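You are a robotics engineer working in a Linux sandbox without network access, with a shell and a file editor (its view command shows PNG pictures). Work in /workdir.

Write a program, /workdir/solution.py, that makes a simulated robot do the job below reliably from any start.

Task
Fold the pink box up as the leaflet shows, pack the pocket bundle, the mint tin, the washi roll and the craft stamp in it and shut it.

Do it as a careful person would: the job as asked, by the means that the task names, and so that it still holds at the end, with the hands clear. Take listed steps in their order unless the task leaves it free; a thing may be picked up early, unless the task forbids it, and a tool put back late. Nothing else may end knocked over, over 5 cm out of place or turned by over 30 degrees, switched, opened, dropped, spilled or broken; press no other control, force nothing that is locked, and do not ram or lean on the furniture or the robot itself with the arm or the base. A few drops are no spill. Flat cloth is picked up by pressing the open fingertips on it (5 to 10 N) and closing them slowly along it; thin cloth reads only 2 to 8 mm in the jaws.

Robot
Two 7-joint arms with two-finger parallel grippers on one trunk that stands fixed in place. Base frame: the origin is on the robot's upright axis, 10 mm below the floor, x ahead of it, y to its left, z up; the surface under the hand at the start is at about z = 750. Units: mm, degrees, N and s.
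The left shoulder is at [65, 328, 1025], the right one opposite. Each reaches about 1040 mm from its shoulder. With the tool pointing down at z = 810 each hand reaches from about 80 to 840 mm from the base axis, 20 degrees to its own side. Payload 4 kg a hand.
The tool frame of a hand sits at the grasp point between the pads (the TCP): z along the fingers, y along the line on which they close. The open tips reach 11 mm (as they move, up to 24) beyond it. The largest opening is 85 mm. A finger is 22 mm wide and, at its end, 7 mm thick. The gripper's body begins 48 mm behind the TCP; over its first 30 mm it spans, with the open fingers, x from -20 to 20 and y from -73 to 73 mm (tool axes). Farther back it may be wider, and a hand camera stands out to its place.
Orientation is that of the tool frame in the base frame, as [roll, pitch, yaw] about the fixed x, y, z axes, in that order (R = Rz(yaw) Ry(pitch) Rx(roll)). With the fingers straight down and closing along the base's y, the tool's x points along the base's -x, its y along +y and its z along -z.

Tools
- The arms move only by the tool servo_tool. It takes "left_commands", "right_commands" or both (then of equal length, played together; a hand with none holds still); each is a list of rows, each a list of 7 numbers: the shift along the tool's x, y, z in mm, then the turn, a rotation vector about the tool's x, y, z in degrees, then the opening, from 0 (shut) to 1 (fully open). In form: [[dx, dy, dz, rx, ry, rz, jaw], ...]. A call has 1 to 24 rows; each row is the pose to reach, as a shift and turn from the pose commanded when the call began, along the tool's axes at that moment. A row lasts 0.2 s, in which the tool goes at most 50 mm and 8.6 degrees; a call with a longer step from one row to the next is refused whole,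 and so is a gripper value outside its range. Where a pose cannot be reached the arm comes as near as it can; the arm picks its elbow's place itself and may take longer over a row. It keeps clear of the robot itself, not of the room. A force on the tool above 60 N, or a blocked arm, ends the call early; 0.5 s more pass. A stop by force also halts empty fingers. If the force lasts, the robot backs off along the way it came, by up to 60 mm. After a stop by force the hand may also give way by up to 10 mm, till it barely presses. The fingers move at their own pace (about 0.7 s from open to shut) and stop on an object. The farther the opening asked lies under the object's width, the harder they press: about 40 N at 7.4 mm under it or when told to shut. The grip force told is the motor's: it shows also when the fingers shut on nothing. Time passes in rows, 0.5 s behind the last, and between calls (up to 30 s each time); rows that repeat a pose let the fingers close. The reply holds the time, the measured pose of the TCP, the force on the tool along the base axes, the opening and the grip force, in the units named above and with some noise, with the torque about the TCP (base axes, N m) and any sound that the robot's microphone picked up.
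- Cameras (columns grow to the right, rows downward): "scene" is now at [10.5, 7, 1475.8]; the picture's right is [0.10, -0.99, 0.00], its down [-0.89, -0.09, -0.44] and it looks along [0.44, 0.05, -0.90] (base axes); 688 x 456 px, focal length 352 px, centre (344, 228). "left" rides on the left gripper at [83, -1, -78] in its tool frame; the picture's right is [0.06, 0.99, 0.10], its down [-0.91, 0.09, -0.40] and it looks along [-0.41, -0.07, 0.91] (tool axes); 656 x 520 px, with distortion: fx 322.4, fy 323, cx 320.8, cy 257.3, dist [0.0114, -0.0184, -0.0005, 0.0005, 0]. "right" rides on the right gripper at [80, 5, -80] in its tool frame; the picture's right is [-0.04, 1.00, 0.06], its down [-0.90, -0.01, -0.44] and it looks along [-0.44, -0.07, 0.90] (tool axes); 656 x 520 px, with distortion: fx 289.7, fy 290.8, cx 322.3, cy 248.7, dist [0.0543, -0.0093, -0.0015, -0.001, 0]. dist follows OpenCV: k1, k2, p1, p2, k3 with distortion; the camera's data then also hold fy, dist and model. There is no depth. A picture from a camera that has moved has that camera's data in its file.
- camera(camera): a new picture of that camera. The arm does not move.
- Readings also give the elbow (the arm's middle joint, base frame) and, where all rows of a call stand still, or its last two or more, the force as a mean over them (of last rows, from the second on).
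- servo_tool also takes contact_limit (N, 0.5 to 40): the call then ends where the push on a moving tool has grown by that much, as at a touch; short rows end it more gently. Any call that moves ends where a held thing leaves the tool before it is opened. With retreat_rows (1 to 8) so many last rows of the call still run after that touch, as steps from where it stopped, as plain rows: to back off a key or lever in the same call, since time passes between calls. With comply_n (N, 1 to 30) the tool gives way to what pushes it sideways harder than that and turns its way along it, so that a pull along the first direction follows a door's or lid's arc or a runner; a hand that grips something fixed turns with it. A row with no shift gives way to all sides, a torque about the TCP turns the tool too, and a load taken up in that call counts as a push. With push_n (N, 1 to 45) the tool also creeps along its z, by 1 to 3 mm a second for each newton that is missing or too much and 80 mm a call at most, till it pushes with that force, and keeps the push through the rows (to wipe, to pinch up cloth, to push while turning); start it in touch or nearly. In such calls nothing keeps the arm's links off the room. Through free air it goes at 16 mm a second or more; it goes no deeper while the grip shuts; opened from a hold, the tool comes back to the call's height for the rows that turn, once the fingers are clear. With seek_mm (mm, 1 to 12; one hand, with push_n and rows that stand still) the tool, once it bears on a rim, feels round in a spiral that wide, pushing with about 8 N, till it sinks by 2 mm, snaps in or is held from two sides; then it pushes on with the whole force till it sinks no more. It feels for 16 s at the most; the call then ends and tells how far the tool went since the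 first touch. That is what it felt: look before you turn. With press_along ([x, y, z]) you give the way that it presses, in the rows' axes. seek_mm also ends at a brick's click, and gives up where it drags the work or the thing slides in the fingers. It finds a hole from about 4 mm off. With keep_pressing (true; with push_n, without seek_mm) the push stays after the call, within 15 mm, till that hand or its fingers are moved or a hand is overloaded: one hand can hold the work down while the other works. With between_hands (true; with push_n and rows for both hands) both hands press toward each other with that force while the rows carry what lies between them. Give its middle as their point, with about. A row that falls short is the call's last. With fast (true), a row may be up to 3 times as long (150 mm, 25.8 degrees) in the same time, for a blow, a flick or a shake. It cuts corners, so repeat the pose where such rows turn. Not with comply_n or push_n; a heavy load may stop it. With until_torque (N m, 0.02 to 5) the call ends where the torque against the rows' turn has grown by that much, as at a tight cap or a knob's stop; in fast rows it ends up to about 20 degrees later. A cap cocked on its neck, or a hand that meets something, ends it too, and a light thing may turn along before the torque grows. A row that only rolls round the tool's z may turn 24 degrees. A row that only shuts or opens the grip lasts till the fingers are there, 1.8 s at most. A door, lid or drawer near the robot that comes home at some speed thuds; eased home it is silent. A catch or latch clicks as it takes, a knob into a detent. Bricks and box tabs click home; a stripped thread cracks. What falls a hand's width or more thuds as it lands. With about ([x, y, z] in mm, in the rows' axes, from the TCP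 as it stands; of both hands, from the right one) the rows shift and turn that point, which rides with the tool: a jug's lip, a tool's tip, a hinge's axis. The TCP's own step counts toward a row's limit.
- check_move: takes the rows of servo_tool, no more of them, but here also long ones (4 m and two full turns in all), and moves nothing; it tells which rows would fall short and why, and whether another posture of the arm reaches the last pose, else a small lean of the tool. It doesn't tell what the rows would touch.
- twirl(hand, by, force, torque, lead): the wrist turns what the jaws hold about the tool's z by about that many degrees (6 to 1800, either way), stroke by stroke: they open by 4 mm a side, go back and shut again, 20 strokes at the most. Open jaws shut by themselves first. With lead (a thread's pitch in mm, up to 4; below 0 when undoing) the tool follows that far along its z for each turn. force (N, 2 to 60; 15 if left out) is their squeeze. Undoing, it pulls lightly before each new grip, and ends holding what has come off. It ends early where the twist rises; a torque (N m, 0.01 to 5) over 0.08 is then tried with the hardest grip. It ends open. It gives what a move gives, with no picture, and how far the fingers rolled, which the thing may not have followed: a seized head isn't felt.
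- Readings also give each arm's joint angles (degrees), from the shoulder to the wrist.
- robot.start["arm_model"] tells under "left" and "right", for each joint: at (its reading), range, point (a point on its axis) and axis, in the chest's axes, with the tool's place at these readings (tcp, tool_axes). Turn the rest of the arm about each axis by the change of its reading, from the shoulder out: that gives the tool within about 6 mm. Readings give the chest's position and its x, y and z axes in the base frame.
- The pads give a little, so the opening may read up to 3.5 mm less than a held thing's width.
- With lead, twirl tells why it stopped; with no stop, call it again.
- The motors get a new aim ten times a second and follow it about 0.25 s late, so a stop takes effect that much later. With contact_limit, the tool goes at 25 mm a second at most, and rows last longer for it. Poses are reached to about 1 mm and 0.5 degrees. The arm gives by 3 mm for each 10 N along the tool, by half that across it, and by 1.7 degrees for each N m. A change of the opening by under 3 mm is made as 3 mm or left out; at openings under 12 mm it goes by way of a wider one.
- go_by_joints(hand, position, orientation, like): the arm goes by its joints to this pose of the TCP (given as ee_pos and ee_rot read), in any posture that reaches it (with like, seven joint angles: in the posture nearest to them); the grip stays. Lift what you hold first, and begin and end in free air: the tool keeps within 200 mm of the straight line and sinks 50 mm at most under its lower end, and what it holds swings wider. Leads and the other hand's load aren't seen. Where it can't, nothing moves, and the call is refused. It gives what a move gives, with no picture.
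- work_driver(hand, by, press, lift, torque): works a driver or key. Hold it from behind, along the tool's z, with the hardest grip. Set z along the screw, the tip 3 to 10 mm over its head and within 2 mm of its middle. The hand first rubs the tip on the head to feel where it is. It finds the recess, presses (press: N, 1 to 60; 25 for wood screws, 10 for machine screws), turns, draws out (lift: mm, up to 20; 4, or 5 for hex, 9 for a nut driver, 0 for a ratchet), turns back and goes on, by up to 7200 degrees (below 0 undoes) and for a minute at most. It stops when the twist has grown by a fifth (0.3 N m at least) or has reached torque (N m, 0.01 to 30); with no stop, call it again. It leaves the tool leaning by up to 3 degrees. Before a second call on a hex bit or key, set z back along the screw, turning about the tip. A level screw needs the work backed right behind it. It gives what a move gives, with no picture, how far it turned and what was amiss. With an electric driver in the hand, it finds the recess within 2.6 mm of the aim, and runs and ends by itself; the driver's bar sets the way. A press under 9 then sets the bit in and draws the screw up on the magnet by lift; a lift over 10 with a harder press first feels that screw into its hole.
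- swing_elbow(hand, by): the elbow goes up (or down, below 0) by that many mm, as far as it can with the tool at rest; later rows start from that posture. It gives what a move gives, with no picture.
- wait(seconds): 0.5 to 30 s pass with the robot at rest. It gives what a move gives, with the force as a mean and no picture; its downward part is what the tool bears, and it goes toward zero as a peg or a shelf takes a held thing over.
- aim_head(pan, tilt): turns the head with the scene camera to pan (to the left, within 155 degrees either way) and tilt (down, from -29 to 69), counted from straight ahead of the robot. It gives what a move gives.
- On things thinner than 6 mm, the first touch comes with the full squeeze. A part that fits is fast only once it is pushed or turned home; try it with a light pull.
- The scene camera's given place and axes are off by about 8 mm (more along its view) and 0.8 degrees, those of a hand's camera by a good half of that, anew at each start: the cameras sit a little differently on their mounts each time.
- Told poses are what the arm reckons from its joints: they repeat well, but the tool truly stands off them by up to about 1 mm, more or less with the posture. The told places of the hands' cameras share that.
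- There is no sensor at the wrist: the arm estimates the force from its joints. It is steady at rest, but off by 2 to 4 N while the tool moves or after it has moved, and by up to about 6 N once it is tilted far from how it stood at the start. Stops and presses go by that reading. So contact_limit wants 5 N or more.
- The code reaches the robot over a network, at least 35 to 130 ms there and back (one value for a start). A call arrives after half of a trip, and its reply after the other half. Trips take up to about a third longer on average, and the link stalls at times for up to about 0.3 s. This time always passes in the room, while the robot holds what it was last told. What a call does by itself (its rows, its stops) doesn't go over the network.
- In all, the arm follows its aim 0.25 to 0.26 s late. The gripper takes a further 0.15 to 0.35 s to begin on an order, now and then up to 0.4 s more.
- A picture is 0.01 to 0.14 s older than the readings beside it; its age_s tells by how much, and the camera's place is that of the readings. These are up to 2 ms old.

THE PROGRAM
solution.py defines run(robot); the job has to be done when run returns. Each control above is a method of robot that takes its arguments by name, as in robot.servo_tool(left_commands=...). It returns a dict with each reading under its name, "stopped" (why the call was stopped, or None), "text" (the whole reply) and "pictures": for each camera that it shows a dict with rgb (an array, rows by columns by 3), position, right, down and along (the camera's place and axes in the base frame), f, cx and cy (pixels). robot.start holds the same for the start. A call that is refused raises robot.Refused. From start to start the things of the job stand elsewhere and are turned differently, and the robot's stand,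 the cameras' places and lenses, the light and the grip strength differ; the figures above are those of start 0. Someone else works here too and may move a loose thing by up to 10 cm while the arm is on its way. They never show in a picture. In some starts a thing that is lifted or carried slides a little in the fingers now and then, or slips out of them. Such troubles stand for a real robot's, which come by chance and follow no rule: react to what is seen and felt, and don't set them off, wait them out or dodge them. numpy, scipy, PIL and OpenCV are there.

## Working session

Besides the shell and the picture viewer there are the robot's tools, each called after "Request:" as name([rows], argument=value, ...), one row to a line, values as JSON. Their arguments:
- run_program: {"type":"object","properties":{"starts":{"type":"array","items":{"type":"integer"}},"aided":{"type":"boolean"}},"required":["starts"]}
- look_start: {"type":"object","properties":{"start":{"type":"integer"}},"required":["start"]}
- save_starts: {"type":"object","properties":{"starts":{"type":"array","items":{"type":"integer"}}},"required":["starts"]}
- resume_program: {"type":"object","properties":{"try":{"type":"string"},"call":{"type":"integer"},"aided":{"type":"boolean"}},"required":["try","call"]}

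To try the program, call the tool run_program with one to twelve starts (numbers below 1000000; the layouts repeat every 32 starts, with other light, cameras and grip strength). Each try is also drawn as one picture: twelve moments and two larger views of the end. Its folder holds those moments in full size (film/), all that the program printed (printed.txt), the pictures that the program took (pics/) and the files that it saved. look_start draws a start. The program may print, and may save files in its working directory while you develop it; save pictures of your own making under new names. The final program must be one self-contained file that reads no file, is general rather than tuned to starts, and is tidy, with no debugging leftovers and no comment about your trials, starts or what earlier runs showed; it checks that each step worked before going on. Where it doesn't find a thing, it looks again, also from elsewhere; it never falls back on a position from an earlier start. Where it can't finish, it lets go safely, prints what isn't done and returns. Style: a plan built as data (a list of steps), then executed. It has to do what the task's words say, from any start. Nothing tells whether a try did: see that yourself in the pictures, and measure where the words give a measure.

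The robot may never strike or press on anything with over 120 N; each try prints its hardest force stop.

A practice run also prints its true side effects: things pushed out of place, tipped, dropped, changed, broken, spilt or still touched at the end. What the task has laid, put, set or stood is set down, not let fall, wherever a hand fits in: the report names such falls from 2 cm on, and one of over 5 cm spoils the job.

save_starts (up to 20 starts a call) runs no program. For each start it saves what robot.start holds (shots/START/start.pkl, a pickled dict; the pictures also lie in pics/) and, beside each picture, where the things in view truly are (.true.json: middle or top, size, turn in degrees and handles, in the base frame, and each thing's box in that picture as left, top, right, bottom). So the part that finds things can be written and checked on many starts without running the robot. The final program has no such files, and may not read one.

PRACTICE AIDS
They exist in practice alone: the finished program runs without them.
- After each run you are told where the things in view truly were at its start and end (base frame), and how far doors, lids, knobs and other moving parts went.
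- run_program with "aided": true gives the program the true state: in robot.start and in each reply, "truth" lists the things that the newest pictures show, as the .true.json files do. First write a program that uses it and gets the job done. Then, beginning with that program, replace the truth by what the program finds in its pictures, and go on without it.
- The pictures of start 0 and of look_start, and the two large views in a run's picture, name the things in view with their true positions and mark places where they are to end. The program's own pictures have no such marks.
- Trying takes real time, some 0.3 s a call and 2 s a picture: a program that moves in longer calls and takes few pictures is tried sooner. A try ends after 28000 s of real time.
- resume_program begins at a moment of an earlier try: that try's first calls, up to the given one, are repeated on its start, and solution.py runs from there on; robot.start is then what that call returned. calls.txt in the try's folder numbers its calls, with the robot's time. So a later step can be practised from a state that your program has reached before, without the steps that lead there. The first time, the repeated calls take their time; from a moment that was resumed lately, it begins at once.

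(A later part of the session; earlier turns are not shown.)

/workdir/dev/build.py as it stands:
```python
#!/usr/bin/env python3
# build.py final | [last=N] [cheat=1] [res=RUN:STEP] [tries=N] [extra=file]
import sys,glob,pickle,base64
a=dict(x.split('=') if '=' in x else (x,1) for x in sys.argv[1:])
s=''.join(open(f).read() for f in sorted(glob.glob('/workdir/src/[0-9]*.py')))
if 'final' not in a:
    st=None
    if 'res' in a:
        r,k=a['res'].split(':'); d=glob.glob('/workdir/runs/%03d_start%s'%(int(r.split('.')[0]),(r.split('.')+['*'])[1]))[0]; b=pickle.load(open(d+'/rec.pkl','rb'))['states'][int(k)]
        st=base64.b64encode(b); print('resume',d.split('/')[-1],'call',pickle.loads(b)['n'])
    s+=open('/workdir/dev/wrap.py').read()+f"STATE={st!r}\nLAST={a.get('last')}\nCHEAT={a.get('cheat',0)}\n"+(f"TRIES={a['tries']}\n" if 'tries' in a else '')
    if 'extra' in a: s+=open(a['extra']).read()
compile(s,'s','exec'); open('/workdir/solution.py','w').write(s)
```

Request:
run_program(starts=[163,164,167,169,170,172,173,174], aided=true)

```text
start 163: the program ran to its end; ended at 1480 s after 729 calls; force stops 0; side effects: none; picture: runs/076_start163/film.png
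truly, at the start (base frame, mm): pink box middle [444.0, -170.0, 737.0], turned 177.0 degrees; pocket bundle middle [429.0, 64.0, 745.0], turned -117.0 degrees; pink box inside top [444.0, -172.0, 739.0], turned 177.0 degrees; mint tin middle [495.0, 166.0, 745.0], turned 39.0 degrees; washi roll middle [515.0, 58.0, 745.0], turned 25.0 degrees; craft stamp middle [398.0, 171.0, 746.0], turned 159.0 degrees; pink box left back ear middle [545.0, -276.0, 737.0], turned to 0.0 degrees (shut 90.0, open 0.0); pink box left side middle [550.0, -176.0, 737.0], turned to -0.0 degrees (shut 90.0, open 0.0); pink box left lid wing middle [530.0, -375.0, 737.0], turned to 0.0 degrees (shut 90.0, open 0.0); pink box back wall middle [439.0, -272.0, 737.0], turned to -0.0 degrees (shut 90.0, open 0.0); pink box lid middle [434.0, -368.0, 737.0], turned to 0.0 degrees (shut 90.0, open 0.0); pink box left front ear middle [554.0, -73.0, 737.0], turned to -0.0 degrees (shut 90.0, open 0.0); pink box front wall middle [449.0, -69.0, 737.0], turned to -0.0 degrees (shut 90.0, open 0.0); pink box right back ear middle [333.0, -266.0, 737.0], turned to 0.0 degrees (shut 90.0, open 0.0); leaflet middle [846.0, -131.0, 868.0], turned -86.0 degrees; pink box lid flap middle [430.0, -459.0, 737.0], turned to 0.0 degrees (shut 90.0, open 0.0)
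truly, at the end (base frame, mm): pink box middle [454.0, -98.0, 737.0], turned -179.0 degrees; pink box inside top [454.0, -100.0, 739.0], turned -179.0 degrees; pink box wall top middle [453.0, -24.0, 786.0], turned to 90.7 degrees (shut 90.0, open 0.0); pink box front wall middle [453.0, -21.0, 762.0], turned to 89.4 degrees (shut 90.0, open 0.0); pink box lid flap middle [453.0, -33.0, 767.0], turned to 87.4 degrees (shut 90.0, open 0.0); pink box inner wall middle [453.0, -28.0, 762.0], turned to 88.5 degrees (shut 90.0, open 0.0); pink box back wall middle [455.0, -176.0, 762.0], turned to 87.4 degrees (shut 90.0, open 0.0); pink box left back ear middle [509.0, -171.0, 762.0], turned to 89.4 degrees (shut 90.0, open 0.0); pink box lid middle [454.0, -105.0, 787.0], turned to 92.2 degrees (shut 90.0, open 0.0); pink box right lid wing middle [377.0, -103.0, 768.0], turned to 89.7 degrees (shut 90.0, open 0.0); pink box right side middle [373.0, -99.0, 762.0], turned to 89.7 degrees (shut 90.0, open 0.0); pink box left lid wing middle [529.0, -101.0, 768.0], turned to 97.4 degrees (shut 90.0, open 0.0); pink box left side middle [536.0, -97.0, 762.0], turned to 89.7 degrees (shut 90.0, open 0.0); leaflet middle [846.0, -131.0, 868.0], turned -86.0 degrees
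truly, parts that move: pink box left back ear turns from 90 (shut) to 0 (open) degrees: 0 at the start, -22.3 to 159.6 on the way, 89.4 at the end; pink box left side turns from 90 (shut) to 0 (open) degrees: -0 at the start, -0 to 144.1 on the way, 89.7 at the end; pink box left lid wing turns from 90 (shut) to 0 (open) degrees: 0 at the start, 0 to 168.5 on the way, 97.4 at the end; pink box back wall turns from 90 (shut) to 0 (open) degrees: -0 at the start, -0.1 to 90.5 on the way, 87.4 at the end; pink box lid turns from 90 (shut) to 0 (open) degrees: 0 at the start, -1 to 92.2 on the way, 92.2 at the end; pink box left front ear turns from 90 (shut) to 0 (open) degrees: -0 at the start, -22.3 to 157.3 on the way, 89.6 at the end; pink box front wall turns from 90 (shut) to 0 (open) degrees: -0 at the start, -0.1 to 92.4 on the way, 89.4 at the end; pink box right back ear turns from 90 (shut) to 0 (open) degrees: 0 at the start, -20.3 to 159.9 on the way, 89.7 at the end

start 164: the program ran to its end; ended at 1282 s after 621 calls; force stops 0; side effects: mint tin was let fall 4 cm into its place; picture: runs/076_start164/film.png
truly, at the start (base frame, mm): pink box middle [409.0, -300.0, 744.0], turned -175.0 degrees; pocket bundle middle [401.0, 188.0, 752.0], turned 155.0 degrees; pink box inside top [409.0, -302.0, 746.0], turned -175.0 degrees; mint tin middle [502.0, 111.0, 752.0], turned -41.0 degrees; washi roll middle [522.0, 12.0, 752.0], turned -4.0 degrees; craft stamp middle [355.0, 14.0, 753.0], turned 156.0 degrees; pink box back wall middle [417.0, -401.0, 744.0], turned to -0.0 degrees (shut 90.0, open 0.0); pink box left side middle [515.0, -292.0, 744.0], turned to -0.0 degrees (shut 90.0, open 0.0); pink box left back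 ear middle [522.0, -392.0, 744.0], turned to 0.0 degrees (shut 90.0, open 0.0); pink box front wall middle [401.0, -199.0, 744.0], turned to -0.0 degrees (shut 90.0, open 0.0); pink box right side middle [303.0, -309.0, 744.0], turned to -0.0 degrees (shut 90.0, open 0.0); pink box right back ear middle [311.0, -409.0, 744.0], turned to 0.0 degrees (shut 90.0, open 0.0); pink box left front ear middle [506.0, -190.0, 744.0], turned to -0.0 degrees (shut 90.0, open 0.0); pink box wall top middle [399.0, -171.0, 744.0], turned to -0.0 degrees (shut 90.0, open 0.0); pink box lid middle [424.0, -497.0, 744.0], turned to 0.0 degrees (shut 90.0, open 0.0); pink box right front ear middle [295.0, -206.0, 744.0], turned to -0.0 degrees (shut 90.0, open 0.0)
truly, at the end (base frame, mm): pink box middle [409.0, -154.0, 744.0], turned -176.0 degrees; pink box inside top [409.0, -156.0, 746.0], turned -176.0 degrees; pink box wall top middle [404.0, -81.0, 793.0], turned to 90.6 degrees (shut 90.0, open 0.0); pink box front wall middle [404.0, -78.0, 769.0], turned to 89.4 degrees (shut 90.0, open 0.0); pink box lid flap middle [404.0, -89.0, 774.0], turned to 87.3 degrees (shut 90.0, open 0.0); pink box back wall middle [415.0, -232.0, 769.0], turned to 87.4 degrees (shut 90.0, open 0.0); pink box lid middle [410.0, -161.0, 793.0], turned to 92.3 degrees (shut 90.0, open 0.0); pink box right lid wing middle [335.0, -164.0, 775.0], turned to 98.6 degrees (shut 90.0, open 0.0); pink box right side middle [328.0, -160.0, 769.0], turned to 89.7 degrees (shut 90.0, open 0.0); pink box left lid wing middle [487.0, -153.0, 775.0], turned to 87.8 degrees (shut 90.0, open 0.0); pink box left side middle [491.0, -148.0, 769.0], turned to 89.7 degrees (shut 90.0, open 0.0); leaflet middle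 [752.0, -154.0, 875.0], turned -92.0 degrees
truly, parts that move: pink box back wall turns from 90 (shut) to 0 (open) degrees: -0 at the start, -0.1 to 90.5 on the way, 87.4 at the end; pink box left side turns from 90 (shut) to 0 (open) degrees: -0 at the start, -0 to 144.3 on the way, 89.7 at the end; pink box left back ear turns from 90 (shut) to 0 (open) degrees: 0 at the start, -22.7 to 158.4 on the way, 89.8 at the end; pink box front wall turns from 90 (shut) to 0 (open) degrees: -0 at the start, -0.1 to 92.8 on the way, 89.4 at the end; pink box right side turns from 90 (shut) to 0 (open) degrees: -0 at the start, -0 to 143.9 on the way, 89.7 at the end; pink box right back ear turns from 90 (shut) to 0 (open) degrees: 0 at the start, -21.8 to 159.7 on the way, 89.4 at the end; pink box left front ear turns from 90 (shut) to 0 (open) degrees: -0 at the start, -22.8 to 158.3 on the way, 89.6 at the end; pink box wall top turns from 90 (shut) to 0 (open) degrees: -0 at the start, -0.3 to 94 on the way, 90.6 at the end

start 167: the program ran to its end; ended at 1574 s after 735 calls; force stops 0; side effects: none; picture: runs/076_start167/film.png
truly, at the start (base frame, mm): pink box middle [679.0, -244.0, 735.0], turned 152.0 degrees; pocket bundle middle [659.0, 268.0, 743.0], turned -162.0 degrees; pink box inside top [678.0, -245.0, 736.0], turned 152.0 degrees; mint tin middle [761.0, 241.0, 743.0], turned 39.0 degrees; washi roll middle [645.0, 106.0, 743.0], turned -40.0 degrees; craft stamp middle [759.0, 142.0, 743.0], turned 66.0 degrees; pink box right side middle [586.0, -193.0, 735.0], turned to -0.0 degrees (shut 90.0, open 0.0); pink box right front ear middle [635.0, -103.0, 735.0], turned to -0.0 degrees (shut 90.0, open 0.0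); pink box right back ear middle [538.0, -282.0, 735.0], turned to 0.0 degrees (shut 90.0, open 0.0); pink box front wall middle [727.0, -155.0, 735.0], turned to -0.0 degrees (shut 90.0, open 0.0); pink box back wall middle [631.0, -333.0, 735.0], turned to -0.0 degrees (shut 90.0, open 0.0); pink box wall top middle [741.0, -130.0, 735.0], turned to -0.0 degrees (shut 90.0, open 0.0); pink box right lid wing middle [499.0, -374.0, 735.0], turned to 0.0 degrees (shut 90.0, open 0.0); pink box inner wall middle [754.0, -106.0, 735.0], turned to 0.0 degrees (shut 90.0, open 0.0); pink box lid middle [585.0, -417.0, 735.0], turned to 0.0 degrees (shut 90.0, open 0.0); pink box left side middle [772.0, -295.0, 735.0], turned to -0.0 degrees (shut 90.0, open 0.0)
truly, at the end (base frame, mm): pink box middle [627.0, -57.0, 735.0], turned 172.0 degrees; pink box inside top [627.0, -59.0, 736.0], turned 172.0 degrees; pink box wall top middle [638.0, 15.0, 784.0], turned to 91.1 degrees (shut 90.0, open 0.0); pink box front wall middle [638.0, 19.0, 759.0], turned to 89.4 degrees (shut 90.0, open 0.0); pink box lid flap middle [636.0, 7.0, 764.0], turned to 87.2 degrees (shut 90.0, open 0.0); pink box inner wall middle [637.0, 12.0, 759.0], turned to 88.0 degrees (shut 90.0, open 0.0); pink box back wall middle [616.0, -134.0, 759.0], turned to 87.4 degrees (shut 90.0, open 0.0); pink box left back ear middle [671.0, -138.0, 759.0], turned to 89.4 degrees (shut 90.0, open 0.0); pink box lid middle [626.0, -65.0, 784.0], turned to 92.4 degrees (shut 90.0, open 0.0); pink box right lid wing middle [551.0, -51.0, 765.0], turned to 90.8 degrees (shut 90.0, open 0.0); pink box right side middle [546.0, -46.0, 759.0], turned to 89.7 degrees (shut 90.0, open 0.0); pink box left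 lid wing middle [701.0, -72.0, 765.0], turned to 94.8 degrees (shut 90.0, open 0.0); pink box left side middle [708.0, -69.0, 759.0], turned to 89.6 degrees (shut 90.0, open 0.0); leaflet middle [977.0, -160.0, 866.0], turned -113.0 degrees
truly, parts that move: pink box right side turns from 90 (shut) to 0 (open) degrees: -0 at the start, -0 to 143.2 on the way, 89.7 at the end; pink box right front ear turns from 90 (shut) to 0 (open) degrees: -0 at the start, -19.8 to 164.9 on the way, 89.6 at the end; pink box right back ear turns from 90 (shut) to 0 (open) degrees: 0 at the start, -19.7 to 158.8 on the way, 89.6 at the end; pink box front wall turns from 90 (shut) to 0 (open) degrees: -0 at the start, -0 to 92.9 on the way, 89.4 at the end; pink box back wall turns from 90 (shut) to 0 (open) degrees: -0 at the start, -0.1 to 90.5 on the way, 87.4 at the end; pink box wall top turns from 90 (shut) to 0 (open) degrees: -0 at the start, -0 to 94.3 on the way, 91.1 at the end; pink box right lid wing turns from 90 (shut) to 0 (open) degrees: 0 at the start, 0 to 169.6 on the way, 90.8 at the end; pink box inner wall turns from 90 (shut) to 0 (open) degrees: 0 at the start, 0 to 122.4 on the way, 88 at the end

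start 169: the program ran to its end; ended at 1381 s after 657 calls; force stops 0; side effects: swap tape was dropped, not set down; washi roll was let fall 6 cm into its place; picture: runs/076_start169/film.png
truly, at the start (base frame, mm): pink box middle [515.0, -243.0, 733.0], turned -172.0 degrees; pocket bundle middle [400.0, 243.0, 740.0], turned -178.0 degrees; pink box inside top [515.0, -244.0, 734.0], turned -172.0 degrees; mint tin middle [450.0, 159.0, 742.0], turned 17.0 degrees; washi roll middle [574.0, 125.0, 740.0], turned -7.0 degrees; craft stamp middle [526.0, 226.0, 741.0], turned 61.0 degrees; pink box right front ear middle [396.0, -155.0, 733.0], turned to -0.0 degrees (shut 90.0, open 0.0); pink box right side middle [410.0, -257.0, 733.0], turned to -0.0 degrees (shut 90.0, open 0.0); pink box front wall middle [502.0, -142.0, 733.0], turned to -0.0 degrees (shut 90.0, open 0.0); pink box wall top middle [498.0, -115.0, 733.0], turned to -0.0 degrees (shut 90.0, open 0.0); pink box inner wall middle [494.0, -87.0, 733.0], turned to 0.0 degrees (shut 90.0, open 0.0); pink box right back ear middle [423.0, -356.0, 733.0], turned to 0.0 degrees (shut 90.0, open 0.0); pink box left front ear middle [607.0, -127.0, 733.0], turned to -0.0 degrees (shut 90.0, open 0.0); pink box back wall middle [528.0, -343.0, 733.0], turned to -0.0 degrees (shut 90.0, open 0.0); pink box left side middle [620.0, -229.0, 733.0], turned to -0.0 degrees (shut 90.0, open 0.0); pink box left back ear middle [633.0, -329.0, 733.0], turned to 0.0 degrees (shut 90.0, open 0.0)
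truly, at the end (base frame, mm): pink box middle [455.0, -44.0, 733.0], turned -176.0 degrees; pink box inside top [455.0, -45.0, 734.0], turned -176.0 degrees; pink box wall top middle [450.0, 30.0, 782.0], turned to 90.4 degrees (shut 90.0, open 0.0); pink box front wall middle [450.0, 33.0, 757.0], turned to 89.4 degrees (shut 90.0, open 0.0); pink box lid flap middle [450.0, 22.0, 762.0], turned to 87.2 degrees (shut 90.0, open 0.0); pink box inner wall middle [450.0, 26.0, 758.0], turned to 88.8 degrees (shut 90.0, open 0.0); pink box back wall middle [460.0, -121.0, 757.0], turned to 87.4 degrees (shut 90.0, open 0.0); pink box left back ear middle [513.0, -113.0, 757.0], turned to 89.4 degrees (shut 90.0, open 0.0); pink box lid middle [455.0, -51.0, 782.0], turned to 92.5 degrees (shut 90.0, open 0.0); pink box right lid wing middle [378.0, -53.0, 763.0], turned to 89.2 degrees (shut 90.0, open 0.0); pink box right side middle [373.0, -49.0, 757.0], turned to 89.7 degrees (shut 90.0, open 0.0); pink box left lid wing middle [530.0, -43.0, 763.0], turned to 96.1 degrees (shut 90.0, open 0.0); pink box left side middle [536.0, -38.0, 757.0], turned to 89.7 degrees (shut 90.0, open 0.0); leaflet middle [828.0, -65.0, 864.0], turned -105.0 degrees
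truly, parts that move: pink box right front ear turns from 90 (shut) to 0 (open) degrees: -0 at the start, -22.6 to 158.5 on the way, 89.6 at the end; pink box right side turns from 90 (shut) to 0 (open) degrees: -0 at the start, -0 to 144.2 on the way, 89.7 at the end; pink box front wall turns from 90 (shut) to 0 (open) degrees: -0 at the start, -0.1 to 92.9 on the way, 89.4 at the end; pink box wall top turns from 90 (shut) to 0 (open) degrees: -0 at the start, -0.1 to 93.9 on the way, 90.4 at the end; pink box inner wall turns from 90 (shut) to 0 (open) degrees: 0 at the start, 0 to 121.9 on the way, 88.8 at the end; pink box right back ear turns from 90 (shut) to 0 (open) degrees: 0 at the start, -22.6 to 160.2 on the way, 89.7 at the end; pink box left front ear turns from 90 (shut) to 0 (open) degrees: -0 at the start, -27.2 to 157.9 on the way, 89.6 at the end; pink box back wall turns from 90 (shut) to 0 (open) degrees: -0 at the start, -0.1 to 90.6 on the way, 87.4 at the end

start 170: the program ran to its end; ended at 1467 s after 686 calls; force stops 0; side effects: none; picture: runs/076_start170/film.png
truly, at the start (base frame, mm): pink box middle [427.0, -374.0, 739.0], turned 145.0 degrees; pocket bundle middle [474.0, 161.0, 747.0], turned 111.0 degrees; pink box inside top [426.0, -376.0, 740.0], turned 145.0 degrees; mint tin middle [378.0, 113.0, 747.0], turned -22.0 degrees; washi roll middle [382.0, 7.0, 747.0], turned 20.0 degrees; craft stamp middle [474.0, 54.0, 747.0], turned -89.0 degrees; pink box left side middle [514.0, -436.0, 739.0], turned to -0.0 degrees (shut 90.0, open 0.0); pink box left front ear middle [572.0, -352.0, 739.0], turned to -0.0 degrees (shut 90.0, open 0.0); pink box left back ear middle [455.0, -518.0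, 739.0], turned to 0.0 degrees (shut 90.0, open 0.0); pink box front wall middle [485.0, -292.0, 739.0], turned to -0.0 degrees (shut 90.0, open 0.0); pink box wall top middle [501.0, -269.0, 739.0], turned to -0.0 degrees (shut 90.0, open 0.0); pink box back wall middle [368.0, -457.0, 739.0], turned to -0.0 degrees (shut 90.0, open 0.0); pink box inner wall middle [517.0, -246.0, 739.0], turned to -0.0 degrees (shut 90.0, open 0.0); pink box right side middle [340.0, -313.0, 739.0], turned to 0.0 degrees (shut 90.0, open 0.0); pink box right front ear middle [399.0, -230.0, 739.0], turned to -0.0 degrees (shut 90.0, open 0.0); pink box left lid wing middle [390.0, -593.0, 739.0], turned to 0.0 degrees (shut 90.0, open 0.0)
truly, at the end (base frame, mm): pink box middle [437.0, -138.0, 739.0], turned -176.0 degrees; pink box wall top middle [433.0, -65.0, 788.0], turned to 90.9 degrees (shut 90.0, open 0.0); pink box front wall middle [432.0, -62.0, 763.0], turned to 89.4 degrees (shut 90.0, open 0.0); pink box lid flap middle [433.0, -73.0, 769.0], turned to 87.4 degrees (shut 90.0, open 0.0); pink box back wall middle [442.0, -216.0, 763.0], turned to 87.4 degrees (shut 90.0, open 0.0); pink box inner wall middle [433.0, -69.0, 763.0], turned to 88.2 degrees (shut 90.0, open 0.0); pink box left back ear middle [496.0, -208.0, 763.0], turned to 89.9 degrees (shut 90.0, open 0.0); pink box lid middle [438.0, -146.0, 788.0], turned to 92.2 degrees (shut 90.0, open 0.0); pink box right lid wing middle [363.0, -147.0, 770.0], turned to 97.7 degrees (shut 90.0, open 0.0); pink box right side middle [356.0, -143.0, 763.0], turned to 89.7 degrees (shut 90.0, open 0.0); pink box left lid wing middle [514.0, -138.0, 769.0], turned to 89.5 degrees (shut 90.0, open 0.0); pink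 box left side middle [519.0, -133.0, 763.0], turned to 89.7 degrees (shut 90.0, open 0.0); leaflet middle [755.0, -181.0, 870.0], turned -81.0 degrees
truly, parts that move: pink box left side turns from 90 (shut) to 0 (open) degrees: -0 at the start, -0 to 144.1 on the way, 89.7 at the end; pink box left front ear turns from 90 (shut) to 0 (open) degrees: -0 at the start, -22.3 to 164.5 on the way, 89.6 at the end; pink box left back ear turns from 90 (shut) to 0 (open) degrees: 0 at the start, -22.2 to 157.9 on the way, 89.9 at the end; pink box front wall turns from 90 (shut) to 0 (open) degrees: -0 at the start, -0.1 to 92.7 on the way, 89.4 at the end; pink box wall top turns from 90 (shut) to 0 (open) degrees: -0 at the start, -0.2 to 94.2 on the way, 90.9 at the end; pink box back wall turns from 90 (shut) to 0 (open) degrees: -0 at the start, -0.1 to 90.5 on the way, 87.4 at the end; pink box inner wall turns from 90 (shut) to 0 (open) degrees: -0 at the start, -0 to 121.1 on the way, 88.2 at the end; pink box right side turns from 90 (shut) to 0 (open) degrees: 0 at the start, 0 to 143.2 on the way, 89.7 at the end

start 172: the program ran to its end; ended at 1480 s after 714 calls; force stops 0; side effects: none; picture: runs/076_start172/film.png
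truly, at the start (base frame, mm): pink box middle [476.0, -247.0, 749.0], turned -150.0 degrees; pocket bundle middle [414.0, 144.0, 756.0], turned -71.0 degrees; pink box inside top [477.0, -248.0, 751.0], turned -150.0 degrees; mint tin middle [442.0, 220.0, 757.0], turned -22.0 degrees; washi roll middle [498.0, 168.0, 756.0], turned -12.0 degrees; craft stamp middle [518.0, 54.0, 758.0], turned -157.0 degrees; pink box wall top middle [412.0, -135.0, 749.0], turned to -0.0 degrees (shut 90.0, open 0.0); pink box front wall middle [426.0, -159.0, 749.0], turned to -0.0 degrees (shut 90.0, open 0.0); pink box inner wall middle [398.0, -111.0, 749.0], turned to 0.0 degrees (shut 90.0, open 0.0); pink box left front ear middle [517.0, -105.0, 749.0], turned to -0.0 degrees (shut 90.0, open 0.0); pink box right front ear middle [333.0, -211.0, 749.0], turned to -0.0 degrees (shut 90.0, open 0.0); pink box left side middle [568.0, -194.0, 749.0], turned to -0.0 degrees (shut 90.0, open 0.0); pink box right side middle [384.0, -300.0, 749.0], turned to -0.0 degrees (shut 90.0, open 0.0); pink box back wall middle [526.0, -335.0, 749.0], turned to -0.0 degrees (shut 90.0, open 0.0); pink box left back ear middle [618.0, -281.0, 749.0], turned to 0.0 degrees (shut 90.0, open 0.0); pink box right back ear middle [434.0, -387.0, 749.0], turned to 0.0 degrees (shut 90.0, open 0.0)
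truly, at the end (base frame, mm): pink box middle [448.0, -114.0, 749.0], turned 178.0 degrees; pink box inside top [448.0, -116.0, 751.0], turned 178.0 degrees; pink box wall top middle [451.0, -41.0, 798.0], turned to 90.6 degrees (shut 90.0, open 0.0); pink box front wall middle [451.0, -37.0, 774.0], turned to 89.4 degrees (shut 90.0, open 0.0); pink box lid flap middle [450.0, -49.0, 779.0], turned to 87.3 degrees (shut 90.0, open 0.0); pink box back wall middle [445.0, -192.0, 774.0], turned to 87.4 degrees (shut 90.0, open 0.0); pink box lid middle [448.0, -121.0, 799.0], turned to 92.3 degrees (shut 90.0, open 0.0); pink box right lid wing middle [373.0, -115.0, 780.0], turned to 95.0 degrees (shut 90.0, open 0.0); pink box right side middle [366.0, -111.0, 774.0], turned to 89.7 degrees (shut 90.0, open 0.0); pink box left lid wing middle [525.0, -121.0, 780.0], turned to 89.6 degrees (shut 90.0, open 0.0); pink box left side middle [530.0, -117.0, 774.0], turned to 89.7 degrees (shut 90.0, open 0.0); leaflet middle [839.0, -161.0, 881.0], turned -105.0 degrees
truly, parts that move: pink box wall top turns from 90 (shut) to 0 (open) degrees: -0 at the start, -0 to 94 on the way, 90.6 at the end; pink box front wall turns from 90 (shut) to 0 (open) degrees: -0 at the start, -0.1 to 91.8 on the way, 89.4 at the end; pink box inner wall turns from 90 (shut) to 0 (open) degrees: 0 at the start, 0 to 122.5 on the way, 88.5 at the end; pink box left front ear turns from 90 (shut) to 0 (open) degrees: -0 at the start, -19.6 to 157.3 on the way, 89.6 at the end; pink box right front ear turns from 90 (shut) to 0 (open) degrees: -0 at the start, -21.3 to 158.8 on the way, 89.6 at the end; pink box left side turns from 90 (shut) to 0 (open) degrees: -0 at the start, -0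 to 143.2 on the way, 89.7 at the end; pink box right side turns from 90 (shut) to 0 (open) degrees: -0 at the start, -0 to 143.7 on the way, 89.7 at the end; pink box back wall turns from 90 (shut) to 0 (open) degrees: -0 at the start, -0.1 to 90.5 on the way, 87.4 at the end

start 173: the program ran to its end; ended at 1415 s after 685 calls; force stops 0; side effects: none; picture: runs/076_start173/film.png
truly, at the start (base frame, mm): pink box middle [441.0, -158.0, 750.0], turned -180.0 degrees; pocket bundle middle [368.0, 78.0, 758.0], turned -44.0 degrees; pink box inside top [441.0, -159.0, 751.0], turned -180.0 degrees; mint tin middle [460.0, 119.0, 758.0], turned 0.0 degrees; washi roll middle [431.0, 202.0, 757.0], turned 45.0 degrees; craft stamp middle [327.0, 225.0, 758.0], turned 48.0 degrees; pink box left side middle [547.0, -157.0, 750.0], turned to -0.0 degrees (shut 90.0, open 0.0); pink box left back ear middle [548.0, -258.0, 750.0], turned to 0.0 degrees (shut 90.0, open 0.0); pink box back wall middle [442.0, -259.0, 750.0], turned to -0.0 degrees (shut 90.0, open 0.0); leaflet middle [722.0, -276.0, 881.0], turned -92.0 degrees; pink box left front ear middle [547.0, -55.0, 750.0], turned to -0.0 degrees (shut 90.0, open 0.0); pink box front wall middle [441.0, -56.0, 750.0], turned to -0.0 degrees (shut 90.0, open 0.0); pink box left lid wing middle [538.0, -358.0, 750.0], turned to 0.0 degrees (shut 90.0, open 0.0); pink box lid middle [442.0, -355.0, 750.0], turned to 0.0 degrees (shut 90.0, open 0.0); pink box right side middle [335.0, -158.0, 750.0], turned to -0.0 degrees (shut 90.0, open 0.0); pink box wall top middle [441.0, -29.0, 750.0], turned to -0.0 degrees (shut 90.0, open 0.0)
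truly, at the end (base frame, mm): pink box middle [396.0, -73.0, 750.0], turned -180.0 degrees; pink box inside top [396.0, -74.0, 751.0], turned -180.0 degrees; pink box wall top middle [396.0, 1.0, 799.0], turned to 90.8 degrees (shut 90.0, open 0.0); pink box front wall middle [396.0, 4.0, 774.0], turned to 89.4 degrees (shut 90.0, open 0.0); pink box lid flap middle [396.0, -8.0, 780.0], turned to 87.6 degrees (shut 90.0, open 0.0); pink box back wall middle [396.0, -150.0, 774.0], turned to 87.4 degrees (shut 90.0, open 0.0); pink box inner wall middle [396.0, -3.0, 774.0], turned to 88.4 degrees (shut 90.0, open 0.0); pink box left back ear middle [450.0, -146.0, 774.0], turned to 90.1 degrees (shut 90.0, open 0.0); pink box lid middle [396.0, -80.0, 799.0], turned to 92.0 degrees (shut 90.0, open 0.0); pink box right lid wing middle [322.0, -77.0, 781.0], turned to 98.4 degrees (shut 90.0, open 0.0); pink box right side middle [314.0, -73.0, 774.0], turned to 89.7 degrees (shut 90.0, open 0.0); pink box left lid wing middle [473.0, -76.0, 781.0], turned to 90.1 degrees (shut 90.0, open 0.0); pink box left side middle [478.0, -73.0, 774.0], turned to 89.7 degrees (shut 90.0, open 0.0); leaflet middle [722.0, -276.0, 881.0], turned -92.0 degrees
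truly, parts that move: pink box left side turns from 90 (shut) to 0 (open) degrees: -0 at the start, -0 to 143.9 on the way, 89.7 at the end; pink box left back ear turns from 90 (shut) to 0 (open) degrees: 0 at the start, -21.7 to 158.6 on the way, 90.1 at the end; pink box back wall turns from 90 (shut) to 0 (open) degrees: -0 at the start, -0.1 to 90.6 on the way, 87.4 at the end; pink box left front ear turns from 90 (shut) to 0 (open) degrees: -0 at the start, -21.7 to 159.4 on the way, 89.6 at the end; pink box front wall turns from 90 (shut) to 0 (open) degrees: -0 at the start, -0.1 to 93.1 on the way, 89.4 at the end; pink box left lid wing turns from 90 (shut) to 0 (open) degrees: 0 at the start, 0 to 167.3 on the way, 90.1 at the end; pink box lid turns from 90 (shut) to 0 (open) degrees: 0 at the start, -0.4 to 92 on the way, 92 at the end; pink box right side turns from 90 (shut) to 0 (open) degrees: -0 at the start, -0 to 144 on the way, 89.7 at the end

start 174: the program ran to its end; ended at 1544 s after 729 calls; force stops 0; side effects: none; picture: runs/076_start174/film.png
truly, at the start (base frame, mm): pink box middle [423.0, -67.0, 734.0], turned 170.0 degrees; pocket bundle middle [413.0, 183.0, 741.0], turned -91.0 degrees; pink box inside top [423.0, -69.0, 735.0], turned 170.0 degrees; mint tin middle [531.0, 196.0, 743.0], turned -14.0 degrees; washi roll middle [308.0, 288.0, 741.0], turned -22.0 degrees; craft stamp middle [474.0, 309.0, 742.0], turned 87.0 degrees; pink box left side middle [528.0, -86.0, 734.0], turned to -0.0 degrees (shut 90.0, open 0.0); pink box left front ear middle [546.0, 15.0, 734.0], turned to -0.0 degrees (shut 90.0, open 0.0); pink box left back ear middle [510.0, -185.0, 734.0], turned to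 0.0 degrees (shut 90.0, open 0.0); pink box front wall middle [441.0, 33.0, 734.0], turned to -0.0 degrees (shut 90.0, open 0.0); pink box back wall middle [405.0, -167.0, 734.0], turned to -0.0 degrees (shut 90.0, open 0.0); leaflet middle [785.0, -165.0, 865.0], turned -78.0 degrees; pink box wall top middle [446.0, 60.0, 734.0], turned to -0.0 degrees (shut 90.0, open 0.0); pink box inner wall middle [451.0, 87.0, 734.0], turned to 0.0 degrees (shut 90.0, open 0.0); pink box left lid wing middle [482.0, -281.0, 734.0], turned to 0.0 degrees (shut 90.0, open 0.0); pink box right side middle [319.0, -48.0, 734.0], turned to -0.0 degrees (shut 90.0, open 0.0)
truly, at the end (base frame, mm): pink box middle [443.0, 23.0, 734.0], turned -177.0 degrees; pink box inside top [443.0, 21.0, 735.0], turned -177.0 degrees; pink box wall top middle [440.0, 97.0, 783.0], turned to 90.8 degrees (shut 90.0, open 0.0); pink box front wall middle [440.0, 100.0, 758.0], turned to 89.4 degrees (shut 90.0, open 0.0); pink box lid flap middle [440.0, 88.0, 763.0], turned to 87.4 degrees (shut 90.0, open 0.0); pink box inner wall middle [440.0, 93.0, 758.0], turned to 88.4 degrees (shut 90.0, open 0.0); pink box back wall middle [447.0, -54.0, 758.0], turned to 87.4 degrees (shut 90.0, open 0.0); pink box lid middle [444.0, 16.0, 783.0], turned to 92.2 degrees (shut 90.0, open 0.0); pink box right lid wing middle [368.0, 16.0, 764.0], turned to 95.3 degrees (shut 90.0, open 0.0); pink box right side middle [362.0, 19.0, 758.0], turned to 89.7 degrees (shut 90.0, open 0.0); pink box left lid wing middle [520.0, 23.0, 764.0], turned to 89.9 degrees (shut 90.0, open 0.0); pink box left side middle [525.0, 27.0, 758.0], turned to 89.7 degrees (shut 90.0, open 0.0); leaflet middle [785.0, -165.0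, 865.0], turned -78.0 degrees
truly, parts that move: pink box left side turns from 90 (shut) to 0 (open) degrees: -0 at the start, -0 to 143.4 on the way, 89.7 at the end; pink box left front ear turns from 90 (shut) to 0 (open) degrees: -0 at the start, -20.2 to 157.9 on the way, 89.6 at the end; pink box left back ear turns from 90 (shut) to 0 (open) degrees: 0 at the start, -20.2 to 159.1 on the way, 89.8 at the end; pink box front wall turns from 90 (shut) to 0 (open) degrees: -0 at the start, -0.1 to 91.9 on the way, 89.4 at the end; pink box back wall turns from 90 (shut) to 0 (open) degrees: -0 at the start, -0.1 to 90.5 on the way, 87.4 at the end; pink box wall top turns from 90 (shut) to 0 (open) degrees: -0 at the start, -0.1 to 94 on the way, 90.8 at the end; pink box inner wall turns from 90 (shut) to 0 (open) degrees: 0 at the start, 0 to 122.6 on the way, 88.4 at the end; pink box left lid wing turns from 90 (shut) to 0 (open) degrees: 0 at the start, 0 to 167.5 on the way, 89.9 at the end
```

```bash
cd /workdir && python3 dev/build.py final && cp solution.py dev/solution_076.py && dev/L -f 76 | grep -v "lid print\|NOTE.*thud\|TRUE\|DROP\|3D #.* s[0-9]\|fits1\|^12:.*held thing" | cut -c1-130
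```

```text
--- 076_start163
20:   grip cost 48 w59 gap76 pitch0 fits0 [20,43,26] y [-0.98,-0.03,-0.17]
20:   grip cost 36 w58 gap78 pitch0 fits0 [66,110,16] y [0.98,-0.19,-0.05]
22: 3D #529 roll none
22:   grip cost 39 w46 gap66 pitch-8 fits0 [43,93,21] y [1.00,-0.03,-0.08]
23:   grip cost 30 w46 gap66 pitch0 fits0 [-32,105,7] y [1.00,-0.03,0.00]
23:   grip cost 48 w46 gap66 pitch16 fits0 [7,108,7] y [-0.92,-0.40,0.00]
--- 076_start164
--- 076_start167
14: fold the near wing up: the card's edge isn't felt
20:   #434 NOTE stopped in row 15 (left hand): the held thing left the tool; 
20: pack pocket bundle a move was stopped (stopped in row 15 (left hand): the held thing left the tool; the commanded pose is now 
23:   grip cost 45 w27 gap36 pitch0 fits0 [-31,-26,22] y [0.95,-0.30,-0.02]
23:   grip cost 45 w28 gap37 pitch8 fits0 [-31,55,25] y [1.00,0.02,0.00]
--- 076_start169
20:   grip cost 33 w62 gap82 pitch0 fits0 [7,122,7] y [1.00,-0.03,0.00]
--- 076_start170
21:   grip cost 33 w46 gap66 pitch0 fits0 [-26,110,14] y [1.00,0.01,-0.02]
21: not there: 481
23:   grip cost 45 w49 gap63 pitch24 fits0 [11,62,17] y [1.00,-0.02,0.02]
--- 076_start172
20:   grip cost 33 w58 gap78 pitch0 fits0 [23,119,7] y [-0.98,-0.18,0.00]
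20:   grip cost 33 w61 gap81 pitch0 fits0 [40,102,7] y [-1.00,-0.01,0.00]
22:   grip cost 36 w45 gap64 pitch-8 fits0 [19,95,20] y [1.00,0.01,0.03]
--- 076_start173
20:   #391 left FLIPPED [51,24,16,142,47,-16,-61]
20:   #394 left unflipped [68,41,7,95,30,46,-81]
23:   grip cost 91 w27 gap36 pitch8 fits0 [-45,-54,27] y [-0.90,-0.40,0.17]
23:   grip cost 44 w27 gap40 pitch8 fits0 [20,48,25] y [0.99,0.12,0.02]
--- 076_start174
2:   #13 left FLIPPED [16,41,-22,130,-38,-11,2]
2:   #14 left unflipped [20,1,29,97,-1,82,8]
9:   #135 left FLIPPED [1,51,-36,121,-30,-13,-25]
9:   #136 left unflipped [41,37,5,95,-4,49,-35]
20:   grip cost 45 w56 gap70 pitch0 fits0 [19,44,12] y [-0.98,-0.01,-0.17]
23:   grip cost 63 w48 gap57 pitch16 fits0 [-24,56,20] y [0.99,-0.07,-0.11]
23:   grip cost 39 w49 gap69 pitch-8 fits0 [10,104,11] y [0.98,-0.17,0.00]
```

```bash
cd /workdir && dev/L 76.167 14 14
```

```text
== 14 fold_wing near #238 t=463 [624,-58,733]-8.3 s0.99 e[2.9,-0.1,-0.4,-1.3] 
    .239 r[27.3,-229.4,81.3] F[-2,-1,1] 
  look #241 t=466 [621,-57,733]-8.0 s0.99 e[-0.0,0.3,-0.4,-1.0] 
    .242 r[26.7,-228.9,81.5] F[0,-2,-0] 
    .243 r[27.5,-229.9,2.5] F[4,-1,33] 
    .244 l[-103.5,-205.5,90.2] F[1,1,-1] 
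  look #247 t=475 [622,-58,733]-8.1 s0.98 e[1.1,-0.0,-0.4,-1.1] near wing=-6/0
    .248 l[-136.6,-205.6,5.2] F[1,0,2] 
    .249 l[-132.0,-205.6,1.5] F[-4,-0,4] 
    .250 l[-126.1,-204.0,1.6] F[-14,1,2] 
    .251 l[-126.1,-204.0,1.7] F[-18,2,3] 
    .252 l[-115.3,-203.3,29.0] F[-18,1,8] nw=42 
    .253 l[-136.3,-205.2,31.4] F[0,0,-1] nw=17 
    .254 l[-104.3,-204.9,90.7] F[-0,1,1] 
  look #257 t=488 [623,-58,733]-8.2 s0.98 e[1.1,-0.1,-0.4,-1.2] near wing=7/17
    .258 l[-136.8,-205.1,4.6] F[-1,1,1] 
    .259 l[-131.5,-205.8,1.3] F[-3,1,4] 
    .260 l[-124.4,-203.2,2.8] F[-16,0,4] nw=19 
    .261 l[-124.2,-203.1,2.8] F[-21,3,6] box[-0.4,0.1,1.2]
    .262 l[-102.7,-198.9,22.6] F[-4,-2,-2] nw=67 
    .263 l[-135.8,-205.3,30.6] F[0,-1,-0] nw=31 
    .264 l[-103.9,-205.0,89.9] F[-1,2,-1] 
  look #267 t=503 [624,-58,733]-8.1 s0.98 e[1.0,-0.1,-0.4,-0.1] near wing=15/31
    .268 l[-136.4,-205.0,3.7] F[-1,1,-0] 
    .269 l[-131.7,-206.6,1.2] F[-6,3,4] 
    .270 l[-113.1,-200.2,3.4] F[-4,-1,-1] nw=51 
    .271 l[-95.8,-200.3,5.5] F[-5,-0,4] nw=79 
    .272 l[-87.5,-200.4,6.5] F[-18,5,8] nw=92 
    .273 l[-85.7,-201.0,6.5] F[-26,8,10] box[1.1,-0.7,0.1]
fold the near wing up: the card's edge isn't felt
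    .274 l[-86.4,-201.6,130.1] F[0,-0,-0] nw=49 
    .275 r[26.5,-229.1,128.1] F[-0,-2,2] 
    .276 l[-302.3,388.6,338.5] F[-1,1,-1] 
    .278 r[-197.3,-342.0,335.1] F[1,-1,1] 
== 14 fold_wing near #279 t=529 [624,-58,733]-8.1 s0.98 e[-0.9,0.9,-0.4,-0.1] near wing=15/49
    .280 r[27.4,-230.5,82.9] F[-2,-3,2] 
  look #282 t=532 [625,-59,733]-8.3 s0.99 e[-0.1,0.3,-0.4,-0.3] near wing=26/49
    .283 r[26.9,-231.3,83.6] F[-2,-2,1] 
    .284 r[27.5,-230.9,2.4] F[4,-3,29] 
    .285 l[-99.7,-203.8,89.4] F[0,-0,-1] 
  look #288 t=541 [626,-59,733]-8.5 s0.98 e[1.0,-0.2,-0.4,-0.5] near wing=55/49
    .289 l[-128.6,-204.0,7.0] F[-1,-0,1] 
    .290 l[-58.8,-201.7,8.9] F[-1,-0,2] nw=169 
    .291 
    .292 l[-110.3,-204.1,19.1] F[1,1,-1] nw=99 
    .293 l[-99.1,-203.7,88.7] F[-1,1,-1] 
  look #296 t=557 [626,-59,733]-8.6 s0.99 e[1.0,-0.3,-0.4,-0.6] near wing=108/99
done: fold the near wing up
```

```bash
cd /workdir && cat src/3_view.py
```

```text
# ---------------------------------------------------------------- pictures

MOUNT_SLACK = {'scene': (8, 8, 12, 0.8, 0.8, 0.8), **dict.fromkeys(HANDS, (4, 4, 6, 0.5, 0.5, 0.5))}


def blur(image, sigma):
    return cv2.GaussianBlur(image.astype(np.float32), (0, 0), sigma)


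def robot_balls(arms, camera):
    """Centres and radii of balls that cover what this camera may see of the robot."""
    balls = []
    for hand in HANDS:
        tcp, axes = arms.pose(hand)
        gap = arms.gap(hand)
        parts = [(0, side * out, up, radius) for side in (-1, 1) for out, up, radius in (
            (gap / 2 + 3, 8, 17), (gap / 2 + 8, 28, 20), (gap / 2 + 18, 50, 24), (gap / 4 + 30, 72, 28),
            (45, 92, 30), (10, 85, 30))] + [(0, 0, 125, 47)]
        if hand != camera:
            parts += [(83, 0, 104, 38), (55, 0, 200, 58)] + [(0, 0, up, 54) for up in (170, 215, 260)]
            joints = arms.joints(hand)[0]
            for a, b in ((1, 3), (3, 5)):
                balls += [(*centre, 68) for centre in np.linspace(joints[a], joints[b], 8)]
        balls += [(*(tcp + axes @ (x, y, tip_reach(gap) - up)), radius) for x, y, up, radius in parts]
    return np.array(balls)


class View:
    """A picture with its camera. The mount is the camera's error: a shift and a turn in its own axes."""

    def __init__(self, camera, picture, balls, mount):
        self.camera = camera
        self.picture = picture
        self.balls = balls
        self.colour = np.log(blur(picture['rgb'], 0.7) + 8)
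        self.pink = self.colour @ np.float32([0.5, -1.5, 1])
        self.red = self.colour[..., 0] - self.colour[..., 1]
        self.remount(mount)

    def remount(self, mount):
        told = np.array([self.picture[axis] for axis in ('right', 'down', 'along')], float).T
        self.position = vec(*self.picture['position']) + told @ mount[:3]
        self.axes = told @ turn(mount[3:])

    def project(self, points):
        lens = self.picture
        local = (points - self.position) @ self.axes
        x, y = (local[..., k] / np.maximum(local[..., 2], 1) for k in (0, 1))
        k1, k2, p1, p2, k3 = lens.get('dist', np.zeros(5))
        r2 = np.minimum(x * x + y * y, 3)
        radial = 1 + r2 * (k1 + r2 * (k2 + r2 * k3))
        u = x * radial + 2 * p1 * x * y + p2 * (r2 + 2 * x * x)
        v = y * radial + 2 * p2 * x * y + p1 * (r2 + 2 * y * y)
        return np.stack([u * lens['f'] + lens['cx'], v * lens.get('fy', lens['f']) + lens['cy']], -1)

    @staticmethod
    def sample(image, pixels):
        return cv2.remap(image, pixels.astype(np.float32), None, cv2.INTER_LINEAR, borderMode=cv2.BORDER_REPLICATE)

    def sees(self, points):
        """Which points lie in the picture and not behind the robot."""
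        pixels = self.project(points)
        seen = ((pixels > 5) & (pixels < np.array(self.pink.shape[::-1]) - 6)).all(-1)
        rays, depth = unit(points - self.position), norm(points - self.position)
        for *centre, radius in self.balls:
            to_ball = centre - self.position
            along = rays @ to_ball
            seen &= (to_ball @ to_ball - along ** 2 > radius ** 2) | (along < 0) | (along > depth + radius)
        return seen

    def on_level(self, points, height):
        """Where the rays through these points meet a level plane."""
        rays = points - self.position
        return self.position + rays * ((height - self.position[2]) / np.minimum(rays[..., 2], -1))[..., None]


class Map:
    """A view redrawn from straight above, on a level square. Rows run along x, columns along y."""

    def __init__(self, view, centre, radius, step):
        self.view, self.step = view, step
        ticks = np.arange(-radius, radius + step / 2, step)
        self.points = centre + ticks[:, None, None] * X + ticks[None, :, None] * Y
        pixels = view.project(self.points)
        self.colour = view.sample(view.colour, pixels)
        self.pink = view.sample(view.pink, pixels)
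        self.seen = view.sees(self.points)

    def covered_by(self, box):
        mask = np.zeros(self.pink.shape, np.uint8)
        for name, (axes, shift) in box.frames().items():
            corners = np.insert(PANELS[name].outline, 2, CARD, 1) @ axes.T + shift
            cells = (self.view.on_level(corners, self.points[0, 0, 2]) - self.points[0, 0]) / self.step
            cv2.fillPoly(mask, [np.int32(np.round(cells[:, 1::-1]))], 1)
        return mask > 0

    def grown(self, mask, by):
        return cv2.distanceTransform(np.uint8(~mask), cv2.DIST_L2, 5) <= by / self.step


# ---------------------------------------------------------------- seeing the box

def within(outline, points):
    """Which points lie inside a convex outline."""
    edges = np.roll(outline, -1, 0) - outline
    offsets = points[:, None, :2] - outline
    sides = edges[:, 0] * offsets[..., 1] - edges[:, 1] * offsets[..., 0]
    return (sides >= 0).all(1) | (sides <= 0).all(1)


def mark_rims(spacing=6):
    """Points along the rims of all panels: panel, place, outward direction, and whether the rim is a cut."""
    marks = []
    for index, panel in enumerate(PANELS.values()):
        joined = [other for name, other in PANELS.items()
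                  if name == panel.parent or PANELS.get(other.parent) is panel]
        for a, b in zip(panel.outline, np.roll(panel.outline, -1, 0)):
            out = unit(vec(b[1] - a[1], a[0] - b[0]))
            out *= np.sign(out @ (a - panel.outline.mean(0)))
            for point in np.linspace(a, b, max(3, int(norm(b - a) / spacing) + 1))[1:-1]:
                if point[1] > 175 and 24 < abs(point[0]) < 66:
                    continue          # the inner wall's tabs
                cut = not any(within(other.outline, (point + out)[None])[0] for other in joined)
                marks.append((index, (*point, CARD / 2), (*out, 0), cut))
    return [np.array(column) for column in zip(*marks)]


RIM_PANEL, RIM_POINT, RIM_OUT, RIM_CUT = mark_rims()
Matches = namedtuple('Matches', 'view panel point pixel across strength slack')


def stacked_frames(box):
    return [np.array(part) for part in zip(*box.frames().values())]


def card_depth(frames, eye, points):
    """How far the rays from the eye through these points go before they meet card."""
    rays, depth = unit(points - eye), np.full(len(points), np.inf)
    for panel, axes, shift in zip(PANELS.values(), *frames):
        start, along = (eye - shift) @ axes, rays @ axes
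        distance = (CARD / 2 - start[2]) / np.where(abs(along[:, 2]) < 1e-6, 1e-6, along[:, 2])
        hit = (distance > 0) & within(panel.outline, start + along * distance[:, None])
        depth = np.where(hit, np.minimum(depth, distance), depth)
    return depth


def match_rims(view, box, reach, chosen=slice(None)):
    """Looks for the box's rims within reach (mm) of where they should show.

    Against the table a rim is a drop in pink or red; against more card, a cut is a grey stripe.
    """
    frames = stacked_frames(box)
    panel, flat = RIM_PANEL[chosen], RIM_POINT[chosen]
    axes = frames[0][panel]
    point = np.einsum('nij,nj->ni', axes, flat) + frames[1][panel]
    out, face = np.einsum('nij,nj->ni', axes, RIM_OUT[chosen]), axes[:, :, 2]
    ray, depth = unit(point - view.position), norm(point - view.position)
    along = np.cross(face, out)
    aside = unit(np.cross(ray, along))
    aside *= np.where((aside * out).sum(1) < 0, -1, 1)[:, None]
    pixel = view.project(point)
    across = unit(view.project(point + along) - pixel)[:, ::-1] * (1, -1)
    scale = ((view.project(point + aside) - pixel) * across).sum(1)
    across, scale = across * np.sign(scale)[:, None], np.maximum(abs(scale), 0.05)

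    facing = -(ray * out).sum(1)
    stripe = CARD * np.maximum(facing, 0) * scale * RIM_CUT[chosen]
    probe = aside * ((stripe + 2.5) / scale)[:, None]
    before, inner, outer, beyond = card_depth(
        frames, view.position, np.vstack([point + k * probe for k in (0, -1, 1, 2.2)])).reshape(4, -1)
    on_card = np.isfinite(outer)
    usable = ((before > depth - 4) & np.isfinite(inner) & view.sees(point) & (abs((ray * along).sum(1)) < 0.9)
              & np.where(on_card, (stripe > 0.7) & (outer > depth + 12), np.isinf(beyond)))
    if not usable.any():
        return None
    # The drop shows at the face toward the camera, or a little way into the rim where that is in view.
    toward = -np.sign((ray * face).sum(1))
    lift = toward * np.select([on_card, facing < 0, RIM_CUT[chosen]], [0, 1.5, 0.6], -1.5)
    pixel, flat = view.project(point + face * lift[:, None]), flat + Z * lift[:, None]
    panel, flat, pixel, across, scale, stripe, on_card = (
        part[usable] for part in (panel, flat, pixel, across, scale, stripe, on_card))

    step = np.maximum(0.5, stripe / 4)
    limit = np.minimum((reach * scale + 1) / step, 60)
    ticks = np.arange(-int(limit.max()) - 9, int(limit.max()) + 10)
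    line = pixel[:, None] + (across * step[:, None])[:, None] * ticks[:, None]
    pink, red = view.sample(view.pink, line), view.sample(view.red, line)
    drop = np.hypot(*[np.minimum(np.gradient(cv2.GaussianBlur(profile, (19, 1), 3), axis=1), 0)
                      for profile in (pink, red)])
    red = cv2.GaussianBlur(red, (7, 1), 1)
    dip = np.minimum(np.roll(red, 6, 1), np.roll(red, -6, 1)) - red
    response = np.where(on_card[:, None], dip / np.clip(0.06 * stripe, 0.07, 0.22)[:, None], drop / 0.018)
    best = np.argmax(np.where(abs(ticks) <= limit[:, None], response, -np.inf), 1)
    left, peak, right = (response[np.arange(len(best)), best + k] for k in (-1, 0, 1))
    offset = ticks[best] + np.clip((right - left) / np.maximum(4 * peak - 2 * left - 2 * right, 1e-6), -1, 1)
    return Matches(view, panel, flat, pixel + across * (offset * step)[:, None], across,
                   np.clip(peak, 0, 1), 0.5 + 0.6 * scale)


def match_all(views, box, reach, chosen=slice(None)):
    return [m for m in (match_rims(view, box, reach, chosen) for view in views) if m is not None]


def agreement(views, box, chosen=slice(None)):
    """For each rim point in view, how well (0 to 1) the pictures bear it out."""
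    return np.concatenate([m.strength for m in match_all(views, box, 1, chosen)] + [[]])


def support(views, box):
    """The share of the box's rims that the pictures bear out."""
    strengths = agreement(views, box)
    return strengths.sum() / (len(strengths) + 5)


def rims_of(name):
    """Which rim points belong to a panel or to the panels that hang on it."""
    def hangs(other):
        return other is not None and (other == name or hangs(PANELS[other].parent))

    return np.array([hangs(other) for other in PANELS])[RIM_PANEL]


def scan_hinge(views, box, name, angles):
    """The box with this panel at the angle that the pictures bear out best."""
    rims = rims_of(name)
    return max((box.folded({name: angle}) for angle in angles),
               key=lambda trial: (agreement(views, trial, rims) - 0.4).sum())


def fit_box(views, box, loose=(), reaches=(10, 4, 2), mounts=None, height_slack=0.0):
    """Fits the box's place and its loose panels to the rims; with mounts, also those cameras."""
    cameras = list(mounts or ())
    slack = vec(30, 30, height_slack, 10, *[8] * len(loose), *[s for name in cameras for s in MOUNT_SLACK[name]])
    first = 4 + len(loose)
    state = np.zeros(len(slack))
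    state[first:] = vec(*[value for name in cameras for value in mounts[name]]) / slack[first:]

    def apply(state):
        change = state * slack
        for name, mount in zip(cameras, change[first:].reshape(-1, 6)):
            mounts[name] = mount
        for view in views:
            if view.camera in cameras:
                view.remount(mounts[view.camera])
        angles = {name: box.angles[name] + more for name, more in zip(loose, change[4:])}
        return Box(box.origin + change[:3], box.yaw + change[3], {**box.angles, **angles})

    def misses(state, matches):
        axes, shift = stacked_frames(apply(state))
        parts = [3 * state]
        for m in matches:
            shown = m.view.project(np.einsum('nij,nj->ni', axes[m.panel], m.point) + shift[m.panel])
            miss = ((shown - m.pixel) * m.across).sum(1) / m.slack * (m.strength > 0.6)
            parts.append(np.sign(miss) * np.sqrt(np.log1p(miss ** 2)))
        return np.concatenate(parts)

    for reach in reaches:
        matches = match_all(views, apply(state), reach)
        state = least_squares(misses, state, args=(matches,), max_nfev=15, ftol=1e-4).x
    return apply(state)


def search_box(view, box, radius, yaws):
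    """The place and yaw at which the box's silhouette covers the pink in the picture best."""
    chart = Map(view, box.origin, radius + 330, 4)
    table = np.median(chart.pink[chart.seen & (norm(chart.points - box.origin) < 400)])
    pink = np.where(chart.seen, np.clip(chart.pink - table, 0, 0.5), np.float32(0.15))
    margin = radius // 4
    best, found = -np.inf, box
    for yaw in box.yaw + np.asarray(yaws):
        inside = chart.covered_by(Box(box.origin, yaw, box.angles))
        around = chart.grown(inside, 25) & ~inside
        stencil = np.float32(inside / inside.sum() - around / around.sum())[margin:-margin, margin:-margin]
        _, score, _, (column, row) = cv2.minMaxLoc(cv2.matchTemplate(pink, stencil, cv2.TM_CCORR))
        if score > best:
            best, found = score, Box(box.origin + 4 * vec(row - margin, column - margin, 0), yaw, box.angles)
    return found
```

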